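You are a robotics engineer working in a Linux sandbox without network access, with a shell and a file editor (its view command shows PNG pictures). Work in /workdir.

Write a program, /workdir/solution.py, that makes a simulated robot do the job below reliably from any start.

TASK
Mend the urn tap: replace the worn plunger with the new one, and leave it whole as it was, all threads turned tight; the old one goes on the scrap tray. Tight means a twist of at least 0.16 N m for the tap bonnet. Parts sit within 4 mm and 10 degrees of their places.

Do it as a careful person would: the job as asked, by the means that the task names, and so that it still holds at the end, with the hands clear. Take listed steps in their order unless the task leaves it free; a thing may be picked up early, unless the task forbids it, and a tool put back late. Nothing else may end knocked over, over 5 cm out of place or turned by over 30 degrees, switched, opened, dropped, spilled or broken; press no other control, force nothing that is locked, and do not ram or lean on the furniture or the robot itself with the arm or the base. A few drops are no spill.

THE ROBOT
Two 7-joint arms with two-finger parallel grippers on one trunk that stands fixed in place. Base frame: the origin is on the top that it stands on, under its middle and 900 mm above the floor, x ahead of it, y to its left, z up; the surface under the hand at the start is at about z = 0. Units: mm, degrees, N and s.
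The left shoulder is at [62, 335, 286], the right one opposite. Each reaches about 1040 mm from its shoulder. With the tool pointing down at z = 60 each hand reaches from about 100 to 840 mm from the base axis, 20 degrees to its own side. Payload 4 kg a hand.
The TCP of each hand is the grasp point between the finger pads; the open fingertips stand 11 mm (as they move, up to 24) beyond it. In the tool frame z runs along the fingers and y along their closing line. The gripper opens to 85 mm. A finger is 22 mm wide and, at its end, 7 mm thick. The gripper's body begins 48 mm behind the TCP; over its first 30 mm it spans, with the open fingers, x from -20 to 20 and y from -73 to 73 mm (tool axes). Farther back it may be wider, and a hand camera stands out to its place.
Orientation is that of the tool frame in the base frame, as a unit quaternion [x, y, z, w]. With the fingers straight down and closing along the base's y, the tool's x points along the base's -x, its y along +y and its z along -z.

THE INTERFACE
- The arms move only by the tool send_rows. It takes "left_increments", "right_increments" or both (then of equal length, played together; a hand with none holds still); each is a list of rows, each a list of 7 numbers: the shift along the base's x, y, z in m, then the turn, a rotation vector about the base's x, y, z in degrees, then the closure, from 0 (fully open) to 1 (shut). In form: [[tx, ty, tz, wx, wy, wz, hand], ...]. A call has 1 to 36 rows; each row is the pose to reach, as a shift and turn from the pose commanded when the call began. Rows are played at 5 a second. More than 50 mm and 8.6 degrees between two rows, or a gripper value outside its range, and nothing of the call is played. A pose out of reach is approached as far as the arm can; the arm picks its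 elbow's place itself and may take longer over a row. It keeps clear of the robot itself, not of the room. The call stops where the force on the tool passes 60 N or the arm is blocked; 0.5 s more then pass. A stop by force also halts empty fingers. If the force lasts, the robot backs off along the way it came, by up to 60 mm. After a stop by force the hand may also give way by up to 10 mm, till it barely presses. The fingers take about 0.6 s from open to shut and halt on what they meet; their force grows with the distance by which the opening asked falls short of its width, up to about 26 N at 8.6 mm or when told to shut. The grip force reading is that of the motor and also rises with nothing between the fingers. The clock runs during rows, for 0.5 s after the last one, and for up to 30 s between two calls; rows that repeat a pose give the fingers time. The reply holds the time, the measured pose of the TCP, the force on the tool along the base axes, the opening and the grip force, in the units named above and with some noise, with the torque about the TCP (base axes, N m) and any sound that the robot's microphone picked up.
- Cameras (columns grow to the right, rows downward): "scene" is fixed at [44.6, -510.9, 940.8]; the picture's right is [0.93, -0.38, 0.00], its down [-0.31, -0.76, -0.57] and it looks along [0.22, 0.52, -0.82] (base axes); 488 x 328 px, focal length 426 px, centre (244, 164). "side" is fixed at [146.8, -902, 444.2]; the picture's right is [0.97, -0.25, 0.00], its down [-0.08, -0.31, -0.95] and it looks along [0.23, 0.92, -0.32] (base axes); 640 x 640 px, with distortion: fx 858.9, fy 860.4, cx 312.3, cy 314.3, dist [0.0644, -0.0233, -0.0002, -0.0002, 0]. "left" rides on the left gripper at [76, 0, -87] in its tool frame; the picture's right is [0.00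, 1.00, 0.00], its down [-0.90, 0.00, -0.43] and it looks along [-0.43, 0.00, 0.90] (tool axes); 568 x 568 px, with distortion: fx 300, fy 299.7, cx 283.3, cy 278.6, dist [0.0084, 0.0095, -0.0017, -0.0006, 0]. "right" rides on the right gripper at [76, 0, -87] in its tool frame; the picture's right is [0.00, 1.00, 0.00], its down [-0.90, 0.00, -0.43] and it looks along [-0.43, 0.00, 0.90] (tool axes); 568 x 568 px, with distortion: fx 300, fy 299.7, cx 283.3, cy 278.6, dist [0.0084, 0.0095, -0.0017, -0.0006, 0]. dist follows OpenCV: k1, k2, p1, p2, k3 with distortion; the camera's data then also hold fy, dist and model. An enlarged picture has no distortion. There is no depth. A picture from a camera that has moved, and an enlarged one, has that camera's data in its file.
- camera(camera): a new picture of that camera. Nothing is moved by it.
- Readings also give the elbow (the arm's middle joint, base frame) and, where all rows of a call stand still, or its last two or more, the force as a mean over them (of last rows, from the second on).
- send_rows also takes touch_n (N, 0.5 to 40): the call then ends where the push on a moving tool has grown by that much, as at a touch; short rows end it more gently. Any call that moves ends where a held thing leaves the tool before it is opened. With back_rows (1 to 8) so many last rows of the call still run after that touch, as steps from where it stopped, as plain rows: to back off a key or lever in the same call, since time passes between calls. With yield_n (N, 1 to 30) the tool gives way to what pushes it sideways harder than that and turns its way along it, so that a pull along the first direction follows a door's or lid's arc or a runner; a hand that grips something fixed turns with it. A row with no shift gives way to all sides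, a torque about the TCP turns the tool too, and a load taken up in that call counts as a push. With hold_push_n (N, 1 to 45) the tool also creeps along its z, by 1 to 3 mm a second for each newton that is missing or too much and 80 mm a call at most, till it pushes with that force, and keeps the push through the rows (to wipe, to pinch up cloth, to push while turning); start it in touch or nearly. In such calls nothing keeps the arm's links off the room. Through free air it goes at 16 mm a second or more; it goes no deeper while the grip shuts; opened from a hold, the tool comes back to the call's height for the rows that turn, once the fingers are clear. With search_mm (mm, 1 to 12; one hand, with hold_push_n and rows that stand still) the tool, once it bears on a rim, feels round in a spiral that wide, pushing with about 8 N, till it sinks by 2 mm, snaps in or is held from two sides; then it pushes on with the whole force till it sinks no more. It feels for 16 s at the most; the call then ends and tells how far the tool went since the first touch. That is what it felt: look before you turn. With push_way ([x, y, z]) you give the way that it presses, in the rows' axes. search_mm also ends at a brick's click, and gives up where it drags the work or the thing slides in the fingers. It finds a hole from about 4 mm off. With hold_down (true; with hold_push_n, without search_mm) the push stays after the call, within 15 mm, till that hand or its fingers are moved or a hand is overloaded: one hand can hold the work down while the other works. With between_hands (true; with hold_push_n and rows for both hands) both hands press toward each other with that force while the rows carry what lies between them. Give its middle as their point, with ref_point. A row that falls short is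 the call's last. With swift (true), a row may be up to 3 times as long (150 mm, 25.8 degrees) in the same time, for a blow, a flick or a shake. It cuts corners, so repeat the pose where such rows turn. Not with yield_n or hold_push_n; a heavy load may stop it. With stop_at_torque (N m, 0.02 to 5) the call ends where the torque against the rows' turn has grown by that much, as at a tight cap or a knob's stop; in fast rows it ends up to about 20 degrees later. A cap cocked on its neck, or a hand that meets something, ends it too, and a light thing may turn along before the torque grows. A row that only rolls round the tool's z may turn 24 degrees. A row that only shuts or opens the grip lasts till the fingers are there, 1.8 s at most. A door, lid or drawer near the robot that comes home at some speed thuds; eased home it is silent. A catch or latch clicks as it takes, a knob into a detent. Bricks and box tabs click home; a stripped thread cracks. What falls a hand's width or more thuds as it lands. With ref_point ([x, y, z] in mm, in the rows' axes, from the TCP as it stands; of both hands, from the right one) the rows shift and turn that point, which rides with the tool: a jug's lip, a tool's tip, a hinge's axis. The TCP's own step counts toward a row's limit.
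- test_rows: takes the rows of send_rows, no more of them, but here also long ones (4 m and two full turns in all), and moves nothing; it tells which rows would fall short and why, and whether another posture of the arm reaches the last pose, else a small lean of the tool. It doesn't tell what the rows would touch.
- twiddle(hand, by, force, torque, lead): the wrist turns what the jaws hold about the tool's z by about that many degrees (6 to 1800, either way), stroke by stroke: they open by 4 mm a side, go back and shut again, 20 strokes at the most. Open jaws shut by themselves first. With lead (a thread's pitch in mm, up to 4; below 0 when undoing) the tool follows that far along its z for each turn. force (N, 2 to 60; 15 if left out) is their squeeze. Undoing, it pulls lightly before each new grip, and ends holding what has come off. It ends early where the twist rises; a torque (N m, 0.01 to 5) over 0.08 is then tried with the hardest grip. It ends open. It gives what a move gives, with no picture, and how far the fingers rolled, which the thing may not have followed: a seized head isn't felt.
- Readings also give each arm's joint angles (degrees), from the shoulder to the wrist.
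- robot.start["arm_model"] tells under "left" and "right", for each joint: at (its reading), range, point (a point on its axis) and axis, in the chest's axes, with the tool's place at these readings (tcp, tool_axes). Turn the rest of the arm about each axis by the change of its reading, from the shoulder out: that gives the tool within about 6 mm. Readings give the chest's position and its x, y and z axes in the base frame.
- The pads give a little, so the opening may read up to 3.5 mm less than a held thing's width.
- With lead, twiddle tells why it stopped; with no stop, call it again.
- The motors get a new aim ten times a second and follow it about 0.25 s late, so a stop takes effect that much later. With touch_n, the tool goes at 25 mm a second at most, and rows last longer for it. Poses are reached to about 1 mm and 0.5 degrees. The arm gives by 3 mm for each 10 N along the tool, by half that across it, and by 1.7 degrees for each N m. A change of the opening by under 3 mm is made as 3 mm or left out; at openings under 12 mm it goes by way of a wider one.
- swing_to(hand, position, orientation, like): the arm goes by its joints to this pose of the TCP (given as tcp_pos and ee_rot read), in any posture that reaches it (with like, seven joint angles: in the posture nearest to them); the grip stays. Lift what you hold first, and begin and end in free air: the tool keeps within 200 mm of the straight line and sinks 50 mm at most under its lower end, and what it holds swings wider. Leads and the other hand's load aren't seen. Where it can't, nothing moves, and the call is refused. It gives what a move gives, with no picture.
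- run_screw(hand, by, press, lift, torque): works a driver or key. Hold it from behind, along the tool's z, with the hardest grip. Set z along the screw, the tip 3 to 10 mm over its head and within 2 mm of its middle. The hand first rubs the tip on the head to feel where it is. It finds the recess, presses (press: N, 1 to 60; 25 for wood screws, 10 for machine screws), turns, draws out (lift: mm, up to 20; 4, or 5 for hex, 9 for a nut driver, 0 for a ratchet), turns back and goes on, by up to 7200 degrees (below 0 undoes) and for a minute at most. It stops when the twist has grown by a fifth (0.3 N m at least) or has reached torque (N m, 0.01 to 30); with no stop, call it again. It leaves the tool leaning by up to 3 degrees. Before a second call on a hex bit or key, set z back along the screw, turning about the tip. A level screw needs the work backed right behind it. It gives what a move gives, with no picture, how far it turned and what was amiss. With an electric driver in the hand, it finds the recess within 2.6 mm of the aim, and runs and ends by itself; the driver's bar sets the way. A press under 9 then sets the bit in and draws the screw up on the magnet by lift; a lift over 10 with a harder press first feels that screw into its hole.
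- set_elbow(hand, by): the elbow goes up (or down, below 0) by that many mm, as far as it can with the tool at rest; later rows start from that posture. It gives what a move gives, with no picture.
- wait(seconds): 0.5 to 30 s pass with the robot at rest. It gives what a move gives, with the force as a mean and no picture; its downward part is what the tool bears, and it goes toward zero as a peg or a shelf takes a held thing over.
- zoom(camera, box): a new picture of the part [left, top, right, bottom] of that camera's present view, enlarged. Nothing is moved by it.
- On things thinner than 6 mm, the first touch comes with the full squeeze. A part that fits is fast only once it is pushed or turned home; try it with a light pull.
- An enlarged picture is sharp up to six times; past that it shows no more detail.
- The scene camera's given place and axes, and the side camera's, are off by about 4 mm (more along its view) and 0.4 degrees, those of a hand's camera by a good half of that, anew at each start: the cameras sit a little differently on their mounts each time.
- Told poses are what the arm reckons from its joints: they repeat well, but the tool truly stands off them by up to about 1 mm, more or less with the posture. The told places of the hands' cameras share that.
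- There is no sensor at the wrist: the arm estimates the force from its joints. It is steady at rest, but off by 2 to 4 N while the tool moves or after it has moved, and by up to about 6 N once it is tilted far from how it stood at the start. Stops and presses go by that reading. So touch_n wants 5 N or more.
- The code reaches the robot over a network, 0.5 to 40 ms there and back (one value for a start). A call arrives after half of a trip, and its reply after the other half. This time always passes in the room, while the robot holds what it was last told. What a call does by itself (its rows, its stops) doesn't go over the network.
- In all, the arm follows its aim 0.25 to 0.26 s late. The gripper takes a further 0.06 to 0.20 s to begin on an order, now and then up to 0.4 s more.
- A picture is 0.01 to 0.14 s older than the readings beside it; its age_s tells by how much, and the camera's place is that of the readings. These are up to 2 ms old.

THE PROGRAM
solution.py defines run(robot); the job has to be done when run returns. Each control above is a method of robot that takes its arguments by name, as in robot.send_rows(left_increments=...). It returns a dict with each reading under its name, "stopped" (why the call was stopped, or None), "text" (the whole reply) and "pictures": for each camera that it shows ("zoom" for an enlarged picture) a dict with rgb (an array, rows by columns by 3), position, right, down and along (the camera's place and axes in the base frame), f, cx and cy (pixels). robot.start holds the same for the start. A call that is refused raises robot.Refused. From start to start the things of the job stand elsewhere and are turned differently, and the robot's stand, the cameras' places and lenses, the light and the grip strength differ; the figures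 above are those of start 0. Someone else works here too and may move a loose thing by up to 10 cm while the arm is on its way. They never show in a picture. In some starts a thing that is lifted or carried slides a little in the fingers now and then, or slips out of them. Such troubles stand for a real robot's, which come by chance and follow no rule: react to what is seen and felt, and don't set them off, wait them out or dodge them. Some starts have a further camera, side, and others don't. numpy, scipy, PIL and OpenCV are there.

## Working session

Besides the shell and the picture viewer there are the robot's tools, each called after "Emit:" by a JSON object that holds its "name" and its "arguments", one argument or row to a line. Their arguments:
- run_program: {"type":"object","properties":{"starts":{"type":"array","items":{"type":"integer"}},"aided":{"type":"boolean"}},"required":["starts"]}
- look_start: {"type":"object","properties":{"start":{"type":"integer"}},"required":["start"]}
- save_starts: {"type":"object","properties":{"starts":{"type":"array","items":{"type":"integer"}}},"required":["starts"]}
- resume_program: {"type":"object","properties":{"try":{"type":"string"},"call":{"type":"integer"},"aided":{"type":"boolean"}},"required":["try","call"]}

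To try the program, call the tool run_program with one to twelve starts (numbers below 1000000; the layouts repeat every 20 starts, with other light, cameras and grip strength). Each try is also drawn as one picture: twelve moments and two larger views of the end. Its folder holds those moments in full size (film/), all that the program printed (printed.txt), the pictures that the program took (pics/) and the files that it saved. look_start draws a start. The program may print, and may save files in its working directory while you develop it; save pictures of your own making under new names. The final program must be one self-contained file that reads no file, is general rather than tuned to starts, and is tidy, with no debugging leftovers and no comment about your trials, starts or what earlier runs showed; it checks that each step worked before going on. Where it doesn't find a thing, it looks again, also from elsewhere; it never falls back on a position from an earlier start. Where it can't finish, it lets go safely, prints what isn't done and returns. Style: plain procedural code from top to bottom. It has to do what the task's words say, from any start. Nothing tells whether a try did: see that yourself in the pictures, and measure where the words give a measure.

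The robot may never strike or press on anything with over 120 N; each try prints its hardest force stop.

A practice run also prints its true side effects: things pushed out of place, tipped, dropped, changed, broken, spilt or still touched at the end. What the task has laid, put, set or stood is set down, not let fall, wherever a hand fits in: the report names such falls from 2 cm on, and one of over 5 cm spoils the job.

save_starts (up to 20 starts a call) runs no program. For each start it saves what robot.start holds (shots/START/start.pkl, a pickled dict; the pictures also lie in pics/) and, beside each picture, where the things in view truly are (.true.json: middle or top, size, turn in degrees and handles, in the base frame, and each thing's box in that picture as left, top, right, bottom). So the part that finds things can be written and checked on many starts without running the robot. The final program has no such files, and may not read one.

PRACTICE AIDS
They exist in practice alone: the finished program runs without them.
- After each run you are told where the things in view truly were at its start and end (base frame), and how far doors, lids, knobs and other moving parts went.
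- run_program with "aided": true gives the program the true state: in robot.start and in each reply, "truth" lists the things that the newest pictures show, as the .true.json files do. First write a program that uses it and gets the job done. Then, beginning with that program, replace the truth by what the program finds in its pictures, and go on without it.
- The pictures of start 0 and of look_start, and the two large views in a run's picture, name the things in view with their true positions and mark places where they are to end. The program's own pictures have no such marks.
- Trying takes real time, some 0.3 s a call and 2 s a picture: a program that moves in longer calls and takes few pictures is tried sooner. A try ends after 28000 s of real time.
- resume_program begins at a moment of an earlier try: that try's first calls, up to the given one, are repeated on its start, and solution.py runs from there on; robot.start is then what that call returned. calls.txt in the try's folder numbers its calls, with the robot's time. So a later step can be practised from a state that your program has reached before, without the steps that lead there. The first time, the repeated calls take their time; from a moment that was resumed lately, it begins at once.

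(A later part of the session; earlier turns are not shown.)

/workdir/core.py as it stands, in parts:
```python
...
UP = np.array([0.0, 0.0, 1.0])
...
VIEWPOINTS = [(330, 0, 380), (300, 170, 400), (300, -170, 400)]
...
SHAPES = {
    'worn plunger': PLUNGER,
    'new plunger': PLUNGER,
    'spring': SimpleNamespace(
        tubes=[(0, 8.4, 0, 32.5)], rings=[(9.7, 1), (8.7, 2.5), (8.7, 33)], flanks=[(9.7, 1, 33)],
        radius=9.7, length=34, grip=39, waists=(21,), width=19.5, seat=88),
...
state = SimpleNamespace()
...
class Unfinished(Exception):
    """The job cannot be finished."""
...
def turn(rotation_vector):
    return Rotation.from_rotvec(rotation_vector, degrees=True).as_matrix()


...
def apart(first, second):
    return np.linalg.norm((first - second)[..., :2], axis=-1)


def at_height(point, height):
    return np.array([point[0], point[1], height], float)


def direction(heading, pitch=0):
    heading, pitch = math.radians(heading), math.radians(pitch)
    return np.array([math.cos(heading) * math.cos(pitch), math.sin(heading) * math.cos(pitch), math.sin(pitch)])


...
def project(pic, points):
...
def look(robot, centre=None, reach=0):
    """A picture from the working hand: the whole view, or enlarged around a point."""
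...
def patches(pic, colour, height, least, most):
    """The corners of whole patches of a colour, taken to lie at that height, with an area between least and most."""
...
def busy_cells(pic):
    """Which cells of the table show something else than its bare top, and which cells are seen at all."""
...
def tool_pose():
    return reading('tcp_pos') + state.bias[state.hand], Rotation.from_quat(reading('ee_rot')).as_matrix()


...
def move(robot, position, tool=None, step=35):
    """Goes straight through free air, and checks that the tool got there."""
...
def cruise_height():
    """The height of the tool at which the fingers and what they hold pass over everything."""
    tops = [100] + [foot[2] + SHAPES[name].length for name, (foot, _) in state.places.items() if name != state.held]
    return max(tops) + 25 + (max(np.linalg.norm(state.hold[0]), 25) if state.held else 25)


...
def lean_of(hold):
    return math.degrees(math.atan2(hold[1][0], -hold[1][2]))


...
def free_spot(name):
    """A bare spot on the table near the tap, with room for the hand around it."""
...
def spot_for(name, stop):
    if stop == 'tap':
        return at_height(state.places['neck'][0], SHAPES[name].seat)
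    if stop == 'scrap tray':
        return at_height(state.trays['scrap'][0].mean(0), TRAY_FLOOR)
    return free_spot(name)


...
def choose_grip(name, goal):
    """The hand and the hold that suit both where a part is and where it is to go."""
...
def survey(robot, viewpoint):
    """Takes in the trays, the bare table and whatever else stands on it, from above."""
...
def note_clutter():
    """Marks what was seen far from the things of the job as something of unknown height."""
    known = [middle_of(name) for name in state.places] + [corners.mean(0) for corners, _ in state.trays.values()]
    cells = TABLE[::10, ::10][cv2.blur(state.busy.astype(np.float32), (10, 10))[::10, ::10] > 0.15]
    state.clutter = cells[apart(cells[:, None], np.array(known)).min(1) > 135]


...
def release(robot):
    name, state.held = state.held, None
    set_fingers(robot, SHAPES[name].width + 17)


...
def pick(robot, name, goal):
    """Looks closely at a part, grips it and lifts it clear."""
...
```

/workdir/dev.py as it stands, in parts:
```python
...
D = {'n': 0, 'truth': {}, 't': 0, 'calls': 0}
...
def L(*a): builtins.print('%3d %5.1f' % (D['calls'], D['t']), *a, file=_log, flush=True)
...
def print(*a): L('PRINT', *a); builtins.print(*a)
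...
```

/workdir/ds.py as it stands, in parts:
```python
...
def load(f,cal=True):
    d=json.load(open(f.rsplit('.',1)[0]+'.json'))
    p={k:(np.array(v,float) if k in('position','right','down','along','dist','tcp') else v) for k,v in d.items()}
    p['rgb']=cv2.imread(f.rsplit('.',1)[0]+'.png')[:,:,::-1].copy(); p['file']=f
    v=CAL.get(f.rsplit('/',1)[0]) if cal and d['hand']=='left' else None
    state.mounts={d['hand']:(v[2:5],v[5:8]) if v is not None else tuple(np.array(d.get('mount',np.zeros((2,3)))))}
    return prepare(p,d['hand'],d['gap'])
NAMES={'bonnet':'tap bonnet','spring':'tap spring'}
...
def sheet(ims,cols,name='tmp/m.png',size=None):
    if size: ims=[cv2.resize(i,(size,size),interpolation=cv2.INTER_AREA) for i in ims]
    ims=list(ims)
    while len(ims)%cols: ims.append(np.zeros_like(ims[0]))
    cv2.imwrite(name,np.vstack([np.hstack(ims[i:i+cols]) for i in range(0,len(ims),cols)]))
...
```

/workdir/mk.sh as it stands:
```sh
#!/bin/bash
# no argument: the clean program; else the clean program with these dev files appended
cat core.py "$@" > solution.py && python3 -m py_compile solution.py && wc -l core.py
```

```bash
_wrap('search', lambda r, robot, name, *a: L('FOUND', name, *state.places[name], terr(name, state.places[name][0])))
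_wrap('press_home', lambda r, *a: L('pressed'))
""")
open('dev.py','w').write(d)
EOF
cat > dev_slip.py <<'EOF'

# practice only: makes the fingers lose a part at a chance moment while it is lifted or carried
S = {'plan': None, 'count': 0}
def INJECT(spy, name, kw):
    if S['plan'] is None:
        S['rng'] = rng = np.random.default_rng(int(spy.start['pictures']['scene']['rgb'].sum() % 100003))
        S['plan'] = {int(k): int(rng.integers(0, 4)) for k in rng.choice(6, NSLIP, replace=False)}
        L('PLAN', S['plan'])
    step = D.get('brought', 0)
    if name == 'send_rows' and state.held and step in S['plan'] and S.get('lifted') and 'touch_n' not in kw:
        if S['plan'][step] > 0: S['plan'][step] -= 1; return
        del S['plan'][step]
        key = state.hand + '_increments'; rows = np.array(kw[key]); n = int(S['rng'].integers(1, len(rows) + 1))
        spy._r.send_rows(**{key: rows[:n].tolist()})
        spy._r.send_rows(**{key: [[0] * 6 + [1 - (SHAPES[state.held].width + 8) / 85]] * 5})
        L('SLIP', state.held)
        return {key: [[0] * 6 + [1]] * 2}
NSLIP = 2
_wrap('pick', lambda *a: S.update(lifted=True))
_wrap('release', lambda *a: S.update(lifted=False))
_wrap('recover', lambda *a: S.update(lifted=False))
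_wrap('bring', lambda *a: D.update(brought=D.get('brought', 0) + 1))
EOF
./mk.sh dev.py dev_slip.py && python3 -m pyflakes core.py 2>/dev/null; cat > t11.py <<'EOF'
from ds import *
import time,sys
# offline: stage 1 on the tile + stage 2 with tile and close view
for run in sorted(glob.glob('runs/018*')):
    lines=open(run+'/log.txt').read().split('\n')
    n=int([l for l in lines if 'WHOLE' in l][0].split()[-1])
    tiles=[(np.array([x,y,0.]),load('%s/p%03d.png'%(run,n+1+i),False)) for i,(x,y) in enumerate((x,y) for x in (150,330) for y in (-270,-90,90,270))]
    T={t['name']:t for t in load('%s/p%03d.png'%(run,n),False)['truth']}
    for name in ('bonnet','spring','worn plunger','new plunger'):
        t=T.get(NAMES.get(name,name))
        if not t: continue
        c=np.array(t['centre']); centre,pic=min(tiles,key=lambda q:apart(q[0],c))
        if abs(centre-c)[:2].max()>110: continue
        state.places={'neck':(np.array([0,0,0.]),UP)}; state.held=None
        for o in ('bonnet','spring','worn plunger','new plunger'):
            if o!=name and NAMES.get(o,o) in T: state.places[o]=np.array(T[NAMES.get(o,o)]['centre'])-UP*SHAPES[o].length/2,UP
        t0=time.time(); g=sorted(guesses(pic,name,centre),key=lambda q:-q[0])
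        good=[q for q in g if apart(q[1],c)<15]; bad=[q for q in g if apart(q[1],c)>=15]
        print(run[-3:],name,t['tilt'],'good',[(round(q[0],2),round(azimuth(q[2])),int(q[1][2])) for q in good[:2]],'bad',[(round(q[0],2),q[1].round().astype(int).tolist()) for q in bad[:1]],'%.1fs'%(time.time()-t0))
EOF
python3 t11.py 2>&1 | sed 's/np.float64//g'
```

```text
1082 core.py
113 bonnet 90 good [((0.63), 168, 21), ((0.62), 180, 21)] bad [((0.64), [155, -5, 22])] 2.0s
113 spring 0 good [((0.63), 0, 17), ((0.51), 0, 9)] bad [((0.55), [138, 5, 10])] 1.0s
113 worn plunger 98 good [((0.36), 132, 11), ((0.3), -84, 11)] bad [((0.38), [205, -50, 12])] 1.5s
113 new plunger 76 good [((0.56), 84, 11), ((0.38), 96, 11)] bad [((0.45), [318, 180, 102])] 1.6s
121 bonnet 90 good [((0.58), -132, 21), ((0.43), -144, 21)] bad [((0.54), [155, 122, 22])] 2.0s
121 spring 0 good [((0.67), 0, 17), ((0.42), 0, 9)] bad [((0.63), [98, 80, 10])] 1.0s
121 worn plunger 0 good [((0.64), 0, 36), ((0.25), -156, 11)] bad [((0.64), [275, -28, 102])] 1.6s
121 new plunger 98 good [((0.42), 12, 11), ((0.32), 0, 11)] bad [((0.45), [328, 342, 12])] 1.6s
123 spring 0 good [((0.69), 0, 17)] bad [((0.67), [310, -58, 105])] 1.1s
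123 worn plunger 0 good [((0.79), 0, 36), ((0.2), 72, 11)] bad [((0.76), [302, -62, 102])] 1.7s
123 new plunger 0 good [((0.7), 0, 36)] bad [((0.47), [328, 142, 102])] 1.8s
124 bonnet 0 good [((0.72), 0, 45), ((0.39), 120, 21)] bad [((0.57), [345, -45, 135])] 2.2s
124 spring 90 good [((0.43), 180, 9), ((0.39), 0, 9)] bad [((0.39), [135, -172, 105])] 1.2s
124 worn plunger 59 good [((0.46), -120, 11), ((0.31), -132, 11)] bad [((0.56), [330, -195, 36])] 1.9s
124 new plunger 81 good [((0.43), 120, 11), ((0.34), 132, 11)] bad [((0.49), [285, 92, 36])] 1.7s
127 bonnet 0 good [] bad [((0.66), [305, 105, 45])] 2.1s
127 spring 180 good [] bad [((0.56), [400, -110, 17])] 1.0s
127 worn plunger 98 good [((0.5), -60, 11), ((0.48), -72, 11)] bad [((0.33), [252, -248, 12])] 1.6s
127 new plunger 97 good [((0.47), 144, 11), ((0.3), 132, 11)] bad [((0.48), [320, 32, 102])] 1.6s
136 bonnet 90 good [((0.42), -48, 21), ((0.39), 48, 21)] bad [((0.57), [308, -155, 22])] 1.9s
136 spring 0 good [] bad [((0.71), [298, -115, 105])] 1.0s
136 worn plunger 98 good [((0.46), -144, 11), ((0.34), -156, 11)] bad [((0.44), [290, -122, 102])] 1.6s
136 new plunger 82 good [((0.45), 60, 11), ((0.41), 48, 11)] bad [((0.35), [338, 168, 12])] 1.7s
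```

```bash
cd /workdir
cat > dev_drop.py <<'EOF'

def bring(robot, name, goal):
    if name == 'spring' and goal == 'tap': raise Unfinished('data')
    rng = D.setdefault('rng', np.random.default_rng(int(robot.start['pictures']['scene']['rgb'].sum() % 100003)))
    dest = spot_for(name, goal); src = state.places[name][0]
    pick(robot, name, goal)
    low = 'plunger' in name and rng.random() < 0.4
    if low:
        move(robot, tool_pose()[0] + rng.uniform(0, 40) * UP)
        release(robot)
    else:
        h = cruise_height()
        move(robot, at_height(tool_pose()[0], h))
        move(robot, at_height(src + rng.uniform(0.15, 0.9) * (dest - src), h), turn(rng.normal(0, 3, 3)) @ tool_pose()[1])
        release(robot)
    D.setdefault('drops', {})[name] = state.places[name][0]
    robot.wait(seconds=3); state.places[name] = np.array([800., 0, 0]), UP
    move(robot, at_height(tool_pose()[0], 250))
    if name == 'new plunger':
        state.opening = 0
        for viewpoint in VIEWPOINTS:
            survey(robot, viewpoint); L('WHOLE', D['n'])
            for other, last in D['drops'].items():
                look(robot, at_height(last, 40), 150); L('VIEW', json.dumps([other, D['n'], last.tolist()]))
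EOF
./mk.sh dev.py dev_drop.py
```

```text
1082 core.py
```

Emit:
{"name": "run_program", "arguments": {
  "starts": [140,142,145,148,151,154,155,159],
  "aided": true
}}

```text
start 140: the program ran to its end; ended at 89 s after 51 calls; force stops 0; side effects: none; picture: runs/019_start140/film.png
truly, at the start (base frame, mm): urn tap body middle [239.0, -68.0, 50.0], turned -77.0 degrees; new plunger middle [267.0, 158.0, 40.0], turned -91.0 degrees; tap bonnet middle [225.0, -71.0, 135.0], turned -77.0 degrees; scrap tray middle [281.0, -260.0, 15.0], turned 36.0 degrees; urn tap leaflet middle [662.0, 120.0, 133.0], turned -85.0 degrees; chopping board middle [650.0, -320.0, 7.0], turned 90.0 degrees; spares tray middle [267.0, 178.0, 9.0], turned -91.0 degrees
truly, at the end (base frame, mm): urn tap body middle [239.0, -68.0, 50.0], turned -77.0 degrees; new plunger middle [267.0, 158.0, 40.0], turned -91.0 degrees; tap bonnet middle [225.0, -71.0, 135.0], turned -77.0 degrees; scrap tray middle [281.0, -260.0, 15.0], turned 36.0 degrees; spares tray middle [267.0, 178.0, 9.0], turned -91.0 degrees; label drawer middle [51.0, -50.0, -129.0], slid to 0.0 (shut 0.0, open 240.0)
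truly, parts that move: label drawer slides from 0 (shut) to 240 (open) mm: 0 at the start, 0 to 0 on the way, 0 at the end
EXC ValueError('operands could not be broadcast together with shapes (69,1,3) (271,4) ')

start 142: the program ran to its end; ended at 90 s after 53 calls; force stops 0; side effects: none; picture: runs/019_start142/film.png
truly, at the start (base frame, mm): urn tap body middle [172.0, -57.0, 50.0], turned -88.0 degrees; new plunger middle [269.0, 114.0, 40.0], turned -70.0 degrees; tap bonnet middle [157.0, -57.0, 135.0], turned -88.0 degrees; scrap tray middle [278.0, -263.0, 15.0], turned -76.0 degrees; urn tap leaflet middle [586.0, 77.0, 133.0], turned -106.0 degrees; chopping board middle [600.0, -420.0, 7.0], turned 90.0 degrees; spares tray middle [262.0, 133.0, 9.0], turned -70.0 degrees
truly, at the end (base frame, mm): urn tap body middle [172.0, -57.0, 50.0], turned -88.0 degrees; new plunger middle [269.0, 114.0, 40.0], turned -70.0 degrees; tap bonnet middle [157.0, -57.0, 135.0], turned -88.0 degrees; scrap tray middle [278.0, -263.0, 15.0], turned -76.0 degrees; spares tray middle [262.0, 133.0, 9.0], turned -70.0 degrees
EXC ValueError('operands could not be broadcast together with shapes (69,1,3) (271,4) ')

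start 145: the program ran to its end; ended at 93 s after 52 calls; force stops 0; side effects: none; picture: runs/019_start145/film.png
truly, at the start (base frame, mm): urn tap body middle [156.0, 67.0, 50.0], turned -68.0 degrees; new plunger middle [244.0, 219.0, 40.0], turned -98.0 degrees; tap bonnet middle [142.0, 61.0, 135.0], turned -68.0 degrees; scrap tray middle [255.0, -182.0, 15.0], turned 95.0 degrees; urn tap leaflet middle [496.0, 171.0, 133.0], turned -102.0 degrees; spares tray middle [247.0, 239.0, 9.0], turned -98.0 degrees
truly, at the end (base frame, mm): urn tap body middle [156.0, 67.0, 50.0], turned -68.0 degrees; new plunger middle [244.0, 219.0, 40.0], turned -98.0 degrees; tap bonnet middle [142.0, 61.0, 135.0], turned -68.0 degrees; scrap tray middle [255.0, -182.0, 15.0], turned 95.0 degrees; spares tray middle [247.0, 239.0, 9.0], turned -98.0 degrees; urn tap leaflet middle [496.0, 171.0, 133.0], turned -102.0 degrees; tea towel middle [499.0, -680.0, 3.0], its own corners [[611.0, -771.0, 1.0], [612.0, -764.0, 3.0], [603.0, -766.0, 5.0], [601.0, -769.0, 6.0]], 26% lying open
EXC ValueError('operands could not be broadcast together with shapes (69,1,3) (271,4) ')

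start 148: the program ran to its end; ended at 89 s after 52 calls; force stops 0; side effects: none; picture: runs/019_start148/film.png
truly, at the start (base frame, mm): urn tap body middle [272.0, -8.0, 50.0], turned -43.0 degrees; new plunger middle [211.0, 165.0, 40.0], turned -99.0 degrees; tap bonnet middle [261.0, -19.0, 135.0], turned -43.0 degrees; scrap tray middle [214.0, -297.0, 15.0], turned 110.0 degrees; chopping board middle [550.0, -370.0, 7.0], turned 90.0 degrees; urn tap leaflet middle [560.0, 81.0, 133.0], turned -97.0 degrees; spares tray middle [214.0, 185.0, 9.0], turned -99.0 degrees
truly, at the end (base frame, mm): urn tap body middle [272.0, -8.0, 50.0], turned -43.0 degrees; new plunger middle [211.0, 165.0, 40.0], turned -99.0 degrees; tap bonnet middle [261.0, -19.0, 135.0], turned -43.0 degrees; scrap tray middle [214.0, -297.0, 15.0], turned 110.0 degrees; spares tray middle [214.0, 185.0, 9.0], turned -99.0 degrees; urn tap leaflet middle [560.0, 81.0, 133.0], turned -97.0 degrees; tea towel middle [449.0, -730.0, 3.0], its own corners [[561.0, -820.0, 1.0], [562.0, -814.0, 3.0], [554.0, -815.0, 5.0], [551.0, -818.0, 6.0]], 26% lying open
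EXC ValueError('operands could not be broadcast together with shapes (69,1,3) (271,4) ')

start 151: the program ran to its end; ended at 93 s after 55 calls; force stops 0; side effects: none; picture: runs/019_start151/film.png
truly, at the start (base frame, mm): urn tap body middle [290.0, 116.0, 50.0], turned -138.0 degrees; new plunger middle [203.0, 306.0, 40.0], turned -110.0 degrees; tap bonnet middle [280.0, 127.0, 135.0], turned -138.0 degrees; scrap tray middle [149.0, -88.0, 15.0], turned 173.0 degrees; urn tap leaflet middle [550.0, 265.0, 133.0], turned -101.0 degrees; chopping board middle [550.0, -220.0, 7.0], turned 90.0 degrees
truly, at the end (base frame, mm): urn tap body middle [290.0, 116.0, 50.0], turned -138.0 degrees; new plunger middle [203.0, 306.0, 40.0], turned -110.0 degrees; tap bonnet middle [280.0, 127.0, 135.0], turned -138.0 degrees; scrap tray middle [149.0, -88.0, 15.0], turned 173.0 degrees; spares tray middle [209.0, 324.0, 9.0], turned -110.0 degrees; urn tap leaflet middle [550.0, 265.0, 133.0], turned -101.0 degrees; tea towel middle [449.0, -580.0, 3.0], its own corners [[561.0, -670.0, 1.0], [562.0, -664.0, 3.0], [554.0, -665.0, 5.0], [551.0, -668.0, 6.0]], 26% lying open
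EXC ValueError('operands could not be broadcast together with shapes (69,1,3) (271,4) ')

start 154: the program ran to its end; ended at 90 s after 52 calls; force stops 0; side effects: none; picture: runs/019_start154/film.png
truly, at the start (base frame, mm): urn tap body middle [177.0, 130.0, 50.0], turned -43.0 degrees; new plunger middle [219.0, 321.0, 40.0], turned -80.0 degrees; tap bonnet middle [166.0, 119.0, 135.0], turned -43.0 degrees; scrap tray middle [230.0, -158.0, 15.0], turned -152.0 degrees; urn tap leaflet middle [499.0, 281.0, 133.0], turned -96.0 degrees; spares tray middle [215.0, 341.0, 9.0], turned -80.0 degrees
truly, at the end (base frame, mm): urn tap body middle [177.0, 130.0, 50.0], turned -43.0 degrees; new plunger middle [219.0, 321.0, 40.0], turned -80.0 degrees; tap bonnet middle [166.0, 119.0, 135.0], turned -43.0 degrees; scrap tray middle [230.0, -158.0, 15.0], turned -152.0 degrees; spares tray middle [215.0, 341.0, 9.0], turned -80.0 degrees; urn tap leaflet middle [499.0, 281.0, 133.0], turned -96.0 degrees; tea towel middle [449.0, -580.0, 3.0], its own corners [[561.0, -670.0, 1.0], [562.0, -664.0, 3.0], [554.0, -665.0, 5.0], [551.0, -668.0, 6.0]], 26% lying open; label drawer middle [-49.0, 50.0, -129.0], slid to 0.0 (shut 0.0, open 240.0)
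truly, parts that move: label drawer slides from 0 (shut) to 240 (open) mm: 0 at the start, 0 to 0 on the way, 0 at the end
EXC ValueError('operands could not be broadcast together with shapes (69,1,3) (271,4) ')

start 155: the program ran to its end; ended at 95 s after 52 calls; force stops 0; side effects: none; picture: runs/019_start155/film.png
truly, at the start (base frame, mm): urn tap body middle [300.0, -80.0, 50.0], turned -81.0 degrees; new plunger middle [235.0, 134.0, 40.0], turned -98.0 degrees; tap bonnet middle [285.0, -82.0, 135.0], turned -81.0 degrees; scrap tray middle [292.0, -319.0, 15.0], turned -38.0 degrees; chopping board middle [600.0, -370.0, 7.0], turned 90.0 degrees; urn tap leaflet middle [568.0, 78.0, 133.0], turned -83.0 degrees
truly, at the end (base frame, mm): urn tap body middle [300.0, -80.0, 50.0], turned -81.0 degrees; new plunger middle [235.0, 134.0, 40.0], turned -98.0 degrees; tap bonnet middle [285.0, -82.0, 135.0], turned -81.0 degrees; scrap tray middle [292.0, -319.0, 15.0], turned -38.0 degrees; spares tray middle [238.0, 153.0, 9.0], turned -98.0 degrees; urn tap leaflet middle [568.0, 78.0, 133.0], turned -83.0 degrees
EXC ValueError('operands could not be broadcast together with shapes (69,1,3) (271,4) ')

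start 159: the program ran to its end; ended at 90 s after 53 calls; force stops 0; side effects: none; picture: runs/019_start159/film.png
truly, at the start (base frame, mm): urn tap body middle [183.0, 3.0, 50.0], turned -119.0 degrees; new plunger middle [322.0, 159.0, 40.0], turned -97.0 degrees; tap bonnet middle [170.0, 11.0, 135.0], turned -119.0 degrees; scrap tray middle [333.0, -275.0, 15.0], turned -106.0 degrees; spares tray middle [324.0, 179.0, 9.0], turned -97.0 degrees; urn tap leaflet middle [661.0, 112.0, 133.0], turned -93.0 degrees; chopping board middle [650.0, -370.0, 7.0], turned 90.0 degrees
truly, at the end (base frame, mm): urn tap body middle [183.0, 3.0, 50.0], turned -119.0 degrees; new plunger middle [322.0, 159.0, 40.0], turned -97.0 degrees; tap bonnet middle [170.0, 11.0, 135.0], turned -119.0 degrees; scrap tray middle [333.0, -275.0, 15.0], turned -106.0 degrees; spares tray middle [324.0, 179.0, 9.0], turned -97.0 degrees; label drawer middle [51.0, -100.0, -129.0], slid to 0.0 (shut 0.0, open 240.0)
truly, parts that move: label drawer slides from 0 (shut) to 240 (open) mm: 0 at the start, 0 to 0 on the way, 0 at the end
EXC ValueError('operands could not be broadcast together with shapes (69,1,3) (271,4) ')
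```

```bash
cd /workdir && sed -i 's/return np.linalg.norm((first - second)\[..., :2\], axis=-1)/return np.linalg.norm(first[..., :2] - second[..., :2], axis=-1)/' core.py && grep -h bracket runs/019*/log.txt | cut -c1-80 && cat > t12.py <<'EOF'
from ds import *
import time
# offline planning smoke test
rng=np.random.default_rng(1)
for run in sorted(glob.glob('runs/019*'))[:8]:
    p=load(run+'/p001.png',False); T={t['name']:t for t in p['truth']}
    vars(state).update(hand='left',held=None,trays={},mishaps=0,chance=np.random.default_rng(0),bracket=T['urn tap body']['yaw']+90)
    for tray, colour, height, area in (('scrap', is_red, 30, 130 * 140), ('spares', is_green, 18, 120 * 100)):
        for corners in patches(p, colour, height / 2, 0.8 * area, 1.5 * area): state.trays[tray] = corners, height
    state.busy,seen=busy_cells(p); state.bare=seen&~state.busy
    b=np.array(T['tap bonnet']['centre']); n=at_height(np.array(T['new plunger']['centre']),4) if 'new plunger' in T else np.array([250,250,4.])
    state.places={'neck':(at_height(b,0),UP),'worn plunger':(at_height(b,66),UP),'spring':(at_height(b,88),UP),'new plunger':(n,UP),'holder':(n,UP)}
    if 'scrap' not in state.trays: print(run,'no scrap'); continue
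    note_clutter(); t0=time.time()
    state.places['bonnet']=free_spot('bonnet'),UP
    out=[run[-3:],len(state.clutter),state.places['bonnet'][0][:2],free_spot('spring')[:2]]
    for name,goal in (('spring','table'),('worn plunger','scrap tray'),('new plunger','tap'),('bonnet','tap')):
        h,hold=choose_grip(name,goal); out.append(h[0]+'%d'%round(lean_of(hold)))
    out.append('| lying')
    for name in ('spring','new plunger','bonnet')*2:
        old=state.places[name]; way=direction(rng.uniform(0,360)); c=at_height(b,SHAPES[name].radius)+rng.uniform(90,150)*direction(rng.uniform(0,360))
        state.places[name]=c-way*SHAPES[name].length/2,way
        try: h,hold=choose_grip(name,'tap'); out.append(h[0]+'%d'%round(lean_of(hold)))
        except Mishap as e: out.append('X%s'%c[:2].round())
        state.places[name]=old
    print(*out,'%.1fs'%(time.time()-t0))
EOF
python3 t12.py
```

```text
 48  86.5 bracket 13.480379768501564 0.48037976850156383 clutter 62
 50  88.1 bracket 2.4836628248148997 0.48366282481489975 clutter 146
 49  90.9 bracket 21.50178631657286 -0.4982136834271387 clutter 185
 49  86.4 bracket 45.64492327980204 -1.3550767201979568 clutter 193
 52  90.9 bracket -47.02088470086841 0.9791152991315926 clutter 210
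 49  88.0 bracket 46.502333555877726 -0.4976664441222738 clutter 255
 49  92.9 bracket 9.751735437426078 0.7517354374260776 clutter 155
 50  87.9 bracket -28.679708098415347 0.32029190158465326 clutter 65
140 62 [370. -30.] [154.  68.] l0 l0 l0 l0 | lying l-90 l-40 l90 l-40 l-90 l-90 3.9s
142 147 [308. -52.] [132.  94.] r0 l0 l0 l0 | lying l-40 X[275. -71.] X[ 28. -91.] X[255. -76.] l-40 l90 4.4s
145 185 [296.  94.] [284. -36.] l0 l0 r0 r0 | lying X[24. 92.] l90 l-40 r-90 X[ 85. -66.] r-90 4.6s
148 193 [ 158. -122.] [ 362. -124.] l0 l0 r0 l0 | lying r90 r-40 l-90 l90 l-40 l90 4.7s
151 210 [368. 244.] [348. -16.] l0 l0 r0 r0 | lying l90 l-40 r-40 l-40 r-90 l-40 4.8s
154 255 [270.   8.] [148. -34.] l0 l0 r0 l0 | lying X[ 86. 180.] r90 X[ 72. 206.] X[ 49. 173.] X[213.   0.] r-90 5.0s
155 155 [142. -58.] [354.  72.] l0 l12 l0 l0 | lying l90 l-90 l90 X[160. -46.] l90 r90 4.4s
159 65 [186. 166.] [310. -64.] l0 r0 l0 r0 | lying l-40 X[ 74. -39.] l-40 l90 r-90 r-90 4.0s
```

```bash
cd /workdir && ./mk.sh dev.py dev_drop.py
```

```text
1082 core.py
```

Emit:
{"name": "run_program", "arguments": {
  "starts": [140,142,145,148,151,154,155],
  "aided": true
}}

```text
start 140: the program ran to its end; ended at 212 s after 128 calls; force stops 0; side effects: none; picture: runs/020_start140/film.png
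truly, at the start (base frame, mm): urn tap body middle [239.0, -68.0, 50.0], turned -77.0 degrees; new plunger middle [267.0, 158.0, 40.0], turned -91.0 degrees; tap bonnet middle [225.0, -71.0, 135.0], turned -77.0 degrees; scrap tray middle [281.0, -260.0, 15.0], turned 36.0 degrees; urn tap leaflet middle [662.0, 120.0, 133.0], turned -85.0 degrees; chopping board middle [650.0, -320.0, 7.0], turned 90.0 degrees; spares tray middle [267.0, 178.0, 9.0], turned -91.0 degrees
truly, at the end (base frame, mm): urn tap body middle [239.0, -68.0, 50.0], turned -77.0 degrees; new plunger middle [267.0, 158.0, 40.0], turned -91.0 degrees; tap spring middle [360.0, -67.0, 9.0], turned 136.0 degrees; tap bonnet middle [458.0, -141.0, 21.0], turned -3.0 degrees; worn plunger middle [224.0, -72.0, 130.0], turned -77.0 degrees; scrap tray middle [281.0, -260.0, 15.0], turned 36.0 degrees
truly, parts that move: label drawer slides from 0 (shut) to 240 (open) mm: 0 at the start, 0 to 0 on the way, 0 at the end; scoop drawer slides from 0 (shut) to 240 (open) mm: 0 at the start, 0 to 0 on the way, 0 at the end
Stopped, as the hand does not reach there. Not done: worn plunger to the scrap tray, new plunger to the tap, spring to the tap, bonnet to the tap.

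start 142: the program ran to its end; ended at 256 s after 175 calls; force stops 0; side effects: ut old was dropped, not set down; picture: runs/020_start142/film.png
truly, at the start (base frame, mm): urn tap body middle [172.0, -57.0, 50.0], turned -88.0 degrees; new plunger middle [269.0, 114.0, 40.0], turned -70.0 degrees; tap bonnet middle [157.0, -57.0, 135.0], turned -88.0 degrees; scrap tray middle [278.0, -263.0, 15.0], turned -76.0 degrees; urn tap leaflet middle [586.0, 77.0, 133.0], turned -106.0 degrees; chopping board middle [600.0, -420.0, 7.0], turned 90.0 degrees; spares tray middle [262.0, 133.0, 9.0], turned -70.0 degrees
truly, at the end (base frame, mm): urn tap body middle [172.0, -57.0, 50.0], turned -88.0 degrees; new plunger middle [215.0, 34.0, 36.0], turned -64.0 degrees; tap spring middle [313.0, -33.0, 9.0], turned -18.0 degrees; tap bonnet middle [385.0, -116.0, 21.0], turned 152.0 degrees; worn plunger middle [139.0, -167.0, 10.0], turned 78.0 degrees; scrap tray middle [278.0, -263.0, 15.0], turned -76.0 degrees
Stopped, as data. Not done: spring to the tap, bonnet to the tap.

start 145: the program ran to its end; ended at 236 s after 135 calls; force stops 0; side effects: ut old was dropped, not set down; picture: runs/020_start145/film.png
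truly, at the start (base frame, mm): urn tap body middle [156.0, 67.0, 50.0], turned -68.0 degrees; new plunger middle [244.0, 219.0, 40.0], turned -98.0 degrees; tap bonnet middle [142.0, 61.0, 135.0], turned -68.0 degrees; scrap tray middle [255.0, -182.0, 15.0], turned 95.0 degrees; urn tap leaflet middle [496.0, 171.0, 133.0], turned -102.0 degrees; spares tray middle [247.0, 239.0, 9.0], turned -98.0 degrees
truly, at the end (base frame, mm): urn tap body middle [155.0, 67.0, 50.0], turned -68.0 degrees; new plunger middle [244.0, 228.0, 40.0], turned -96.0 degrees; tap spring middle [217.0, 39.0, 28.0], turned -102.0 degrees; tap bonnet middle [308.0, 190.0, 21.0], turned 34.0 degrees; worn plunger middle [202.0, 13.0, 27.0], turned 89.0 degrees; scrap tray middle [255.0, -182.0, 15.0], turned 95.0 degrees; tea towel middle [499.0, -680.0, 3.0], its own corners [[611.0, -771.0, 1.0], [612.0, -764.0, 3.0], [603.0, -766.0, 5.0], [601.0, -769.0, 6.0]], 26% lying open
truly, parts that move: scoop drawer slides from 0 (shut) to 240 (open) mm: 0 at the start, 0 to 0 on the way, 0 at the end
Stopped, as the new plunger is not where it was. Not done: new plunger to the tap, spring to the tap, bonnet to the tap.

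start 148: the program ran to its end; ended at 267 s after 175 calls; force stops 0; side effects: none; picture: runs/020_start148/film.png
truly, at the start (base frame, mm): urn tap body middle [272.0, -8.0, 50.0], turned -43.0 degrees; new plunger middle [211.0, 165.0, 40.0], turned -99.0 degrees; tap bonnet middle [261.0, -19.0, 135.0], turned -43.0 degrees; scrap tray middle [214.0, -297.0, 15.0], turned 110.0 degrees; chopping board middle [550.0, -370.0, 7.0], turned 90.0 degrees; urn tap leaflet middle [560.0, 81.0, 133.0], turned -97.0 degrees; spares tray middle [214.0, 185.0, 9.0], turned -99.0 degrees
truly, at the end (base frame, mm): urn tap body middle [271.0, -9.0, 50.0], turned -43.0 degrees; new plunger middle [207.0, 40.0, 22.0], turned -119.0 degrees; tap spring middle [165.0, -175.0, 9.0], turned -20.0 degrees; tap bonnet middle [383.0, -104.0, 21.0], turned -22.0 degrees; worn plunger middle [261.0, -20.0, 128.0], turned -45.0 degrees; scrap tray middle [214.0, -297.0, 15.0], turned 110.0 degrees; tea towel middle [449.0, -730.0, 3.0], its own corners [[561.0, -820.0, 1.0], [562.0, -814.0, 3.0], [554.0, -815.0, 5.0], [551.0, -818.0, 6.0]], 26% lying open
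Stopped, as data. Not done: spring to the tap, bonnet to the tap.

start 151: the program ran to its end; ended at 268 s after 177 calls; force stops 0; side effects: none; picture: runs/020_start151/film.png
truly, at the start (base frame, mm): urn tap body middle [290.0, 116.0, 50.0], turned -138.0 degrees; new plunger middle [203.0, 306.0, 40.0], turned -110.0 degrees; tap bonnet middle [280.0, 127.0, 135.0], turned -138.0 degrees; scrap tray middle [149.0, -88.0, 15.0], turned 173.0 degrees; urn tap leaflet middle [550.0, 265.0, 133.0], turned -101.0 degrees; chopping board middle [550.0, -220.0, 7.0], turned 90.0 degrees
truly, at the end (base frame, mm): urn tap body middle [290.0, 116.0, 50.0], turned -138.0 degrees; new plunger middle [284.0, 202.0, 21.0], turned -115.0 degrees; tap spring middle [318.0, 171.0, 36.0], turned -142.0 degrees; tap bonnet middle [210.0, 159.0, 20.0], turned -55.0 degrees; worn plunger middle [281.0, 127.0, 129.0], turned -138.0 degrees; scrap tray middle [149.0, -88.0, 15.0], turned 173.0 degrees; tea towel middle [449.0, -580.0, 3.0], its own corners [[561.0, -670.0, 1.0], [562.0, -664.0, 3.0], [554.0, -665.0, 5.0], [551.0, -668.0, 6.0]], 26% lying open
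truly, parts that move: label drawer slides from 0 (shut) to 240 (open) mm: 0 at the start, 0 to 0 on the way, 0 at the end
Stopped, as data. Not done: spring to the tap, bonnet to the tap.

start 154: the program ran to its end; ended at 270 s after 176 calls; force stops 0; side effects: ut old was dropped, not set down; picture: runs/020_start154/film.png
truly, at the start (base frame, mm): urn tap body middle [177.0, 130.0, 50.0], turned -43.0 degrees; new plunger middle [219.0, 321.0, 40.0], turned -80.0 degrees; tap bonnet middle [166.0, 119.0, 135.0], turned -43.0 degrees; scrap tray middle [230.0, -158.0, 15.0], turned -152.0 degrees; urn tap leaflet middle [499.0, 281.0, 133.0], turned -96.0 degrees; spares tray middle [215.0, 341.0, 9.0], turned -80.0 degrees
truly, at the end (base frame, mm): urn tap body middle [177.0, 130.0, 50.0], turned -43.0 degrees; new plunger middle [218.0, 321.0, 40.0], turned -84.0 degrees; tap spring middle [286.0, 94.0, 9.0], turned -151.0 degrees; tap bonnet middle [196.0, 50.0, 39.0], turned 21.0 degrees; worn plunger middle [73.0, 48.0, 10.0], turned 99.0 degrees; scrap tray middle [230.0, -158.0, 15.0], turned -152.0 degrees; tea towel middle [449.0, -580.0, 3.0], its own corners [[561.0, -670.0, 1.0], [562.0, -664.0, 3.0], [554.0, -665.0, 5.0], [551.0, -668.0, 6.0]], 26% lying open
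truly, parts that move: label drawer slides from 0 (shut) to 240 (open) mm: 0 at the start, 0 to 0 on the way, 0 at the end
Stopped, as data. Not done: spring to the tap, bonnet to the tap.

start 155: the program ran to its end; ended at 216 s after 127 calls; force stops 0; side effects: none; picture: runs/020_start155/film.png
truly, at the start (base frame, mm): urn tap body middle [300.0, -80.0, 50.0], turned -81.0 degrees; new plunger middle [235.0, 134.0, 40.0], turned -98.0 degrees; tap bonnet middle [285.0, -82.0, 135.0], turned -81.0 degrees; scrap tray middle [292.0, -319.0, 15.0], turned -38.0 degrees; chopping board middle [600.0, -370.0, 7.0], turned 90.0 degrees; urn tap leaflet middle [568.0, 78.0, 133.0], turned -83.0 degrees
truly, at the end (base frame, mm): urn tap body middle [300.0, -80.0, 50.0], turned -81.0 degrees; new plunger middle [235.0, 134.0, 40.0], turned -98.0 degrees; tap spring middle [221.0, -92.0, 9.0], turned -131.0 degrees; tap bonnet middle [253.0, -22.0, 39.0], turned -78.0 degrees; worn plunger middle [285.0, -82.0, 103.0], turned -80.0 degrees; scrap tray middle [292.0, -319.0, 15.0], turned -38.0 degrees
truly, parts that move: label drawer slides from 0 (shut) to 240 (open) mm: 0 at the start, 0 to 0 on the way, 0 at the end
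Stopped, as the hand does not reach there. Not done: worn plunger to the scrap tray, new plunger to the tap, spring to the tap, bonnet to the tap.
```

```bash
cd /workdir && for s in 140 155; do echo == $s; sed -n '/choose worn/,$p' runs/020_start$s/log.txt | cut -c1-170 | head -12; grep -n "" runs/020_start$s/calls.txt | tail -12 | cut -c1-170; done; grep -B3 -m1 MISHAP runs/020_start145/log.txt | cut -c1-160
```

```text
== 140
112 191.8 choose worn plunger left hold [-0. -0. 69.] 0
116 194.9   fit p017 worn plunger [224.86 -71.67  66.1 ] axis [ 0.06 -0.06] share 0.62 scan 0.70 true-est [ 0.1  0.7 -0.1] tilt 0 yaw -77.0
118 197.9   feel 9 False tcp [225.15 -71.79 135.25] miss [ 0.29 -0.12  0.25] F [-1.7 -2.1  0.4] 
121 201.5 picked worn plunger left hold [-0.11  0.   69.05] gap 10.1 gripN 28.8 F [-2.4  3.6 -5.9] j [ 68.  26.   0. 102.   0.  52.   7.]
124 203.7 !! MISHAP the hand does not reach there
124 203.7 PRINT Stopped, as the hand does not reach there. Not done: worn plunger to the scrap tray, new plunger to the tap, spring to the tap, bonnet to the tap.
125 204.9    stop send_rows [224.0, -71.6, 162.9] F [-1.2, 0.7, -1.3] g 10.1 stopped in row 4 (left hand): the force on the tool changed by as much as was asked; the comm
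125 204.9   feel 7 True tcp [224.55 -71.39 162.95] miss [  0.4   -0.5  152.95] F [-1.2  0.7 -1.3] [225.04 -71.5   93.9 ]
128 212.1 END {'urn tap body': ([239.0, -68.0, 50.0], -77.0, 0), 'new plunger': ([267.0, 158.0, 40.0], -91.0, 0), 'tap bonnet': ([458.0, -141.0, 21.0], -3.0, 90), 'tap sp
117:117 195.7 s send_rows
118:118 197.9 s send_rows
119:119 198.6 s send_rows
120:120 199.9 s send_rows
121:121 201.5 s send_rows
122:122 202.2 s send_rows
123:123 202.9 s send_rows
124:124 203.7 s send_rows
125:125 204.9 s send_rows
126:126 206.0 s send_rows
127:127 207.2 s send_rows
128:128 212.1 s send_rows
== 155
112 193.9 choose worn plunger left hold [-14.35  -0.    67.49] 12
116 197.6   fit p017 worn plunger [285.33 -82.93  66.16] axis [0.06 0.  ] share 0.84 scan 0.74 true-est [-0.3  0.9 -0.2] tilt 0 yaw -81.0
118 200.6   feel 9 False tcp [285.19 -82.81 134.8 ] miss [-0.14  0.13 -0.2 ] F [-2.  -0.7 -0.8] 
123 205.6 !! MISHAP the hand does not reach there
123 205.6 PRINT Stopped, as the hand does not reach there. Not done: worn plunger to the scrap tray, new plunger to the tap, spring to the tap, bonnet to the tap.
124 208.1    stop send_rows [284.8, -82.1, 134.9] F [0.5, -2.0, -8.1] g 9.5 stopped in row 9 (left hand): the force on the tool changed by as much as was asked; the comma
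124 208.1   feel 7 True tcp [284.59 -82.41 135.2 ] miss [ -0.4   0.2 125.2] F [ 0.5 -2.  -8.1] [284.82 -82.49  66.6 ]
127 215.7 END {'urn tap body': ([300.0, -80.0, 50.0], -81.0, 0), 'new plunger': ([235.0, 134.0, 40.0], -98.0, 0), 'tap bonnet': ([253.0, -22.0, 39.0], -78.0, 90), 'tap sp
116:116 197.6 s zoom
117:117 198.4 s send_rows
118:118 200.6 s send_rows
119:119 201.3 s send_rows
120:120 202.6 s send_rows
121:121 204.2 s send_rows
122:122 204.9 s send_rows
123:123 205.6 s send_rows
124:124 208.1 s send_rows
125:125 209.6 s send_rows
126:126 210.7 s send_rows
127:127 215.7 s send_rows
121 206.0 picked worn plunger left hold [-0.22  0.   68.85] gap 9.9 gripN 44.7 F [ 0.8  0.7 -6.6] j [ 49.  11. -28. 127.   8.  43.  -8.]
126 213.3 choose new plunger right hold [-0. -0. 69.] 0
132 227.4   fit p018 new plunger [239.41 220.23   3.97] axis [0. 0.] share 0.28 scan 0.15 true-est [4.6 7.8 0. ] tilt 0 yaw -96.0
132 227.4 !! MISHAP the new plunger is not where it was
```

```bash
cd /workdir && cat > t13.py <<'EOF'
from ds import *
import time,sys
def cases():
    for run in sorted(glob.glob('runs/020*')):
        V=[json.loads(l.split('VIEW ')[1]) for l in open(run+'/log.txt') if 'VIEW ' in l]
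        if not V: continue
        end=eval([l for l in open(run+'/log.txt') if ' END ' in l][0].split('END ')[1])
        for name in ('bonnet','spring','worn plunger','new plunger'):
            pics=[load('%s/p%03d.png'%(run,v[1]),False) for v in V if v[0]==name]; last=np.array([v[2] for v in V if v[0]==name][0])
            yield run,name,pics,last,end
if __name__=='__main__':
    ims=[]
    for run,name,pics,last,end in cases():
        if run[-3:] in ('148','154'):
            c=np.array(end[NAMES.get(name,name)][0])
            for p in pics:
                im=p['rgb'][:,:,::-1].copy(); u,v=project(p,c); cv2.circle(im,(int(u),int(v)),60,(0,255,255),1); ims.append(im)
    sheet(ims,6,size=260)
EOF
python3 t13.py
```

```text
(no output)
```

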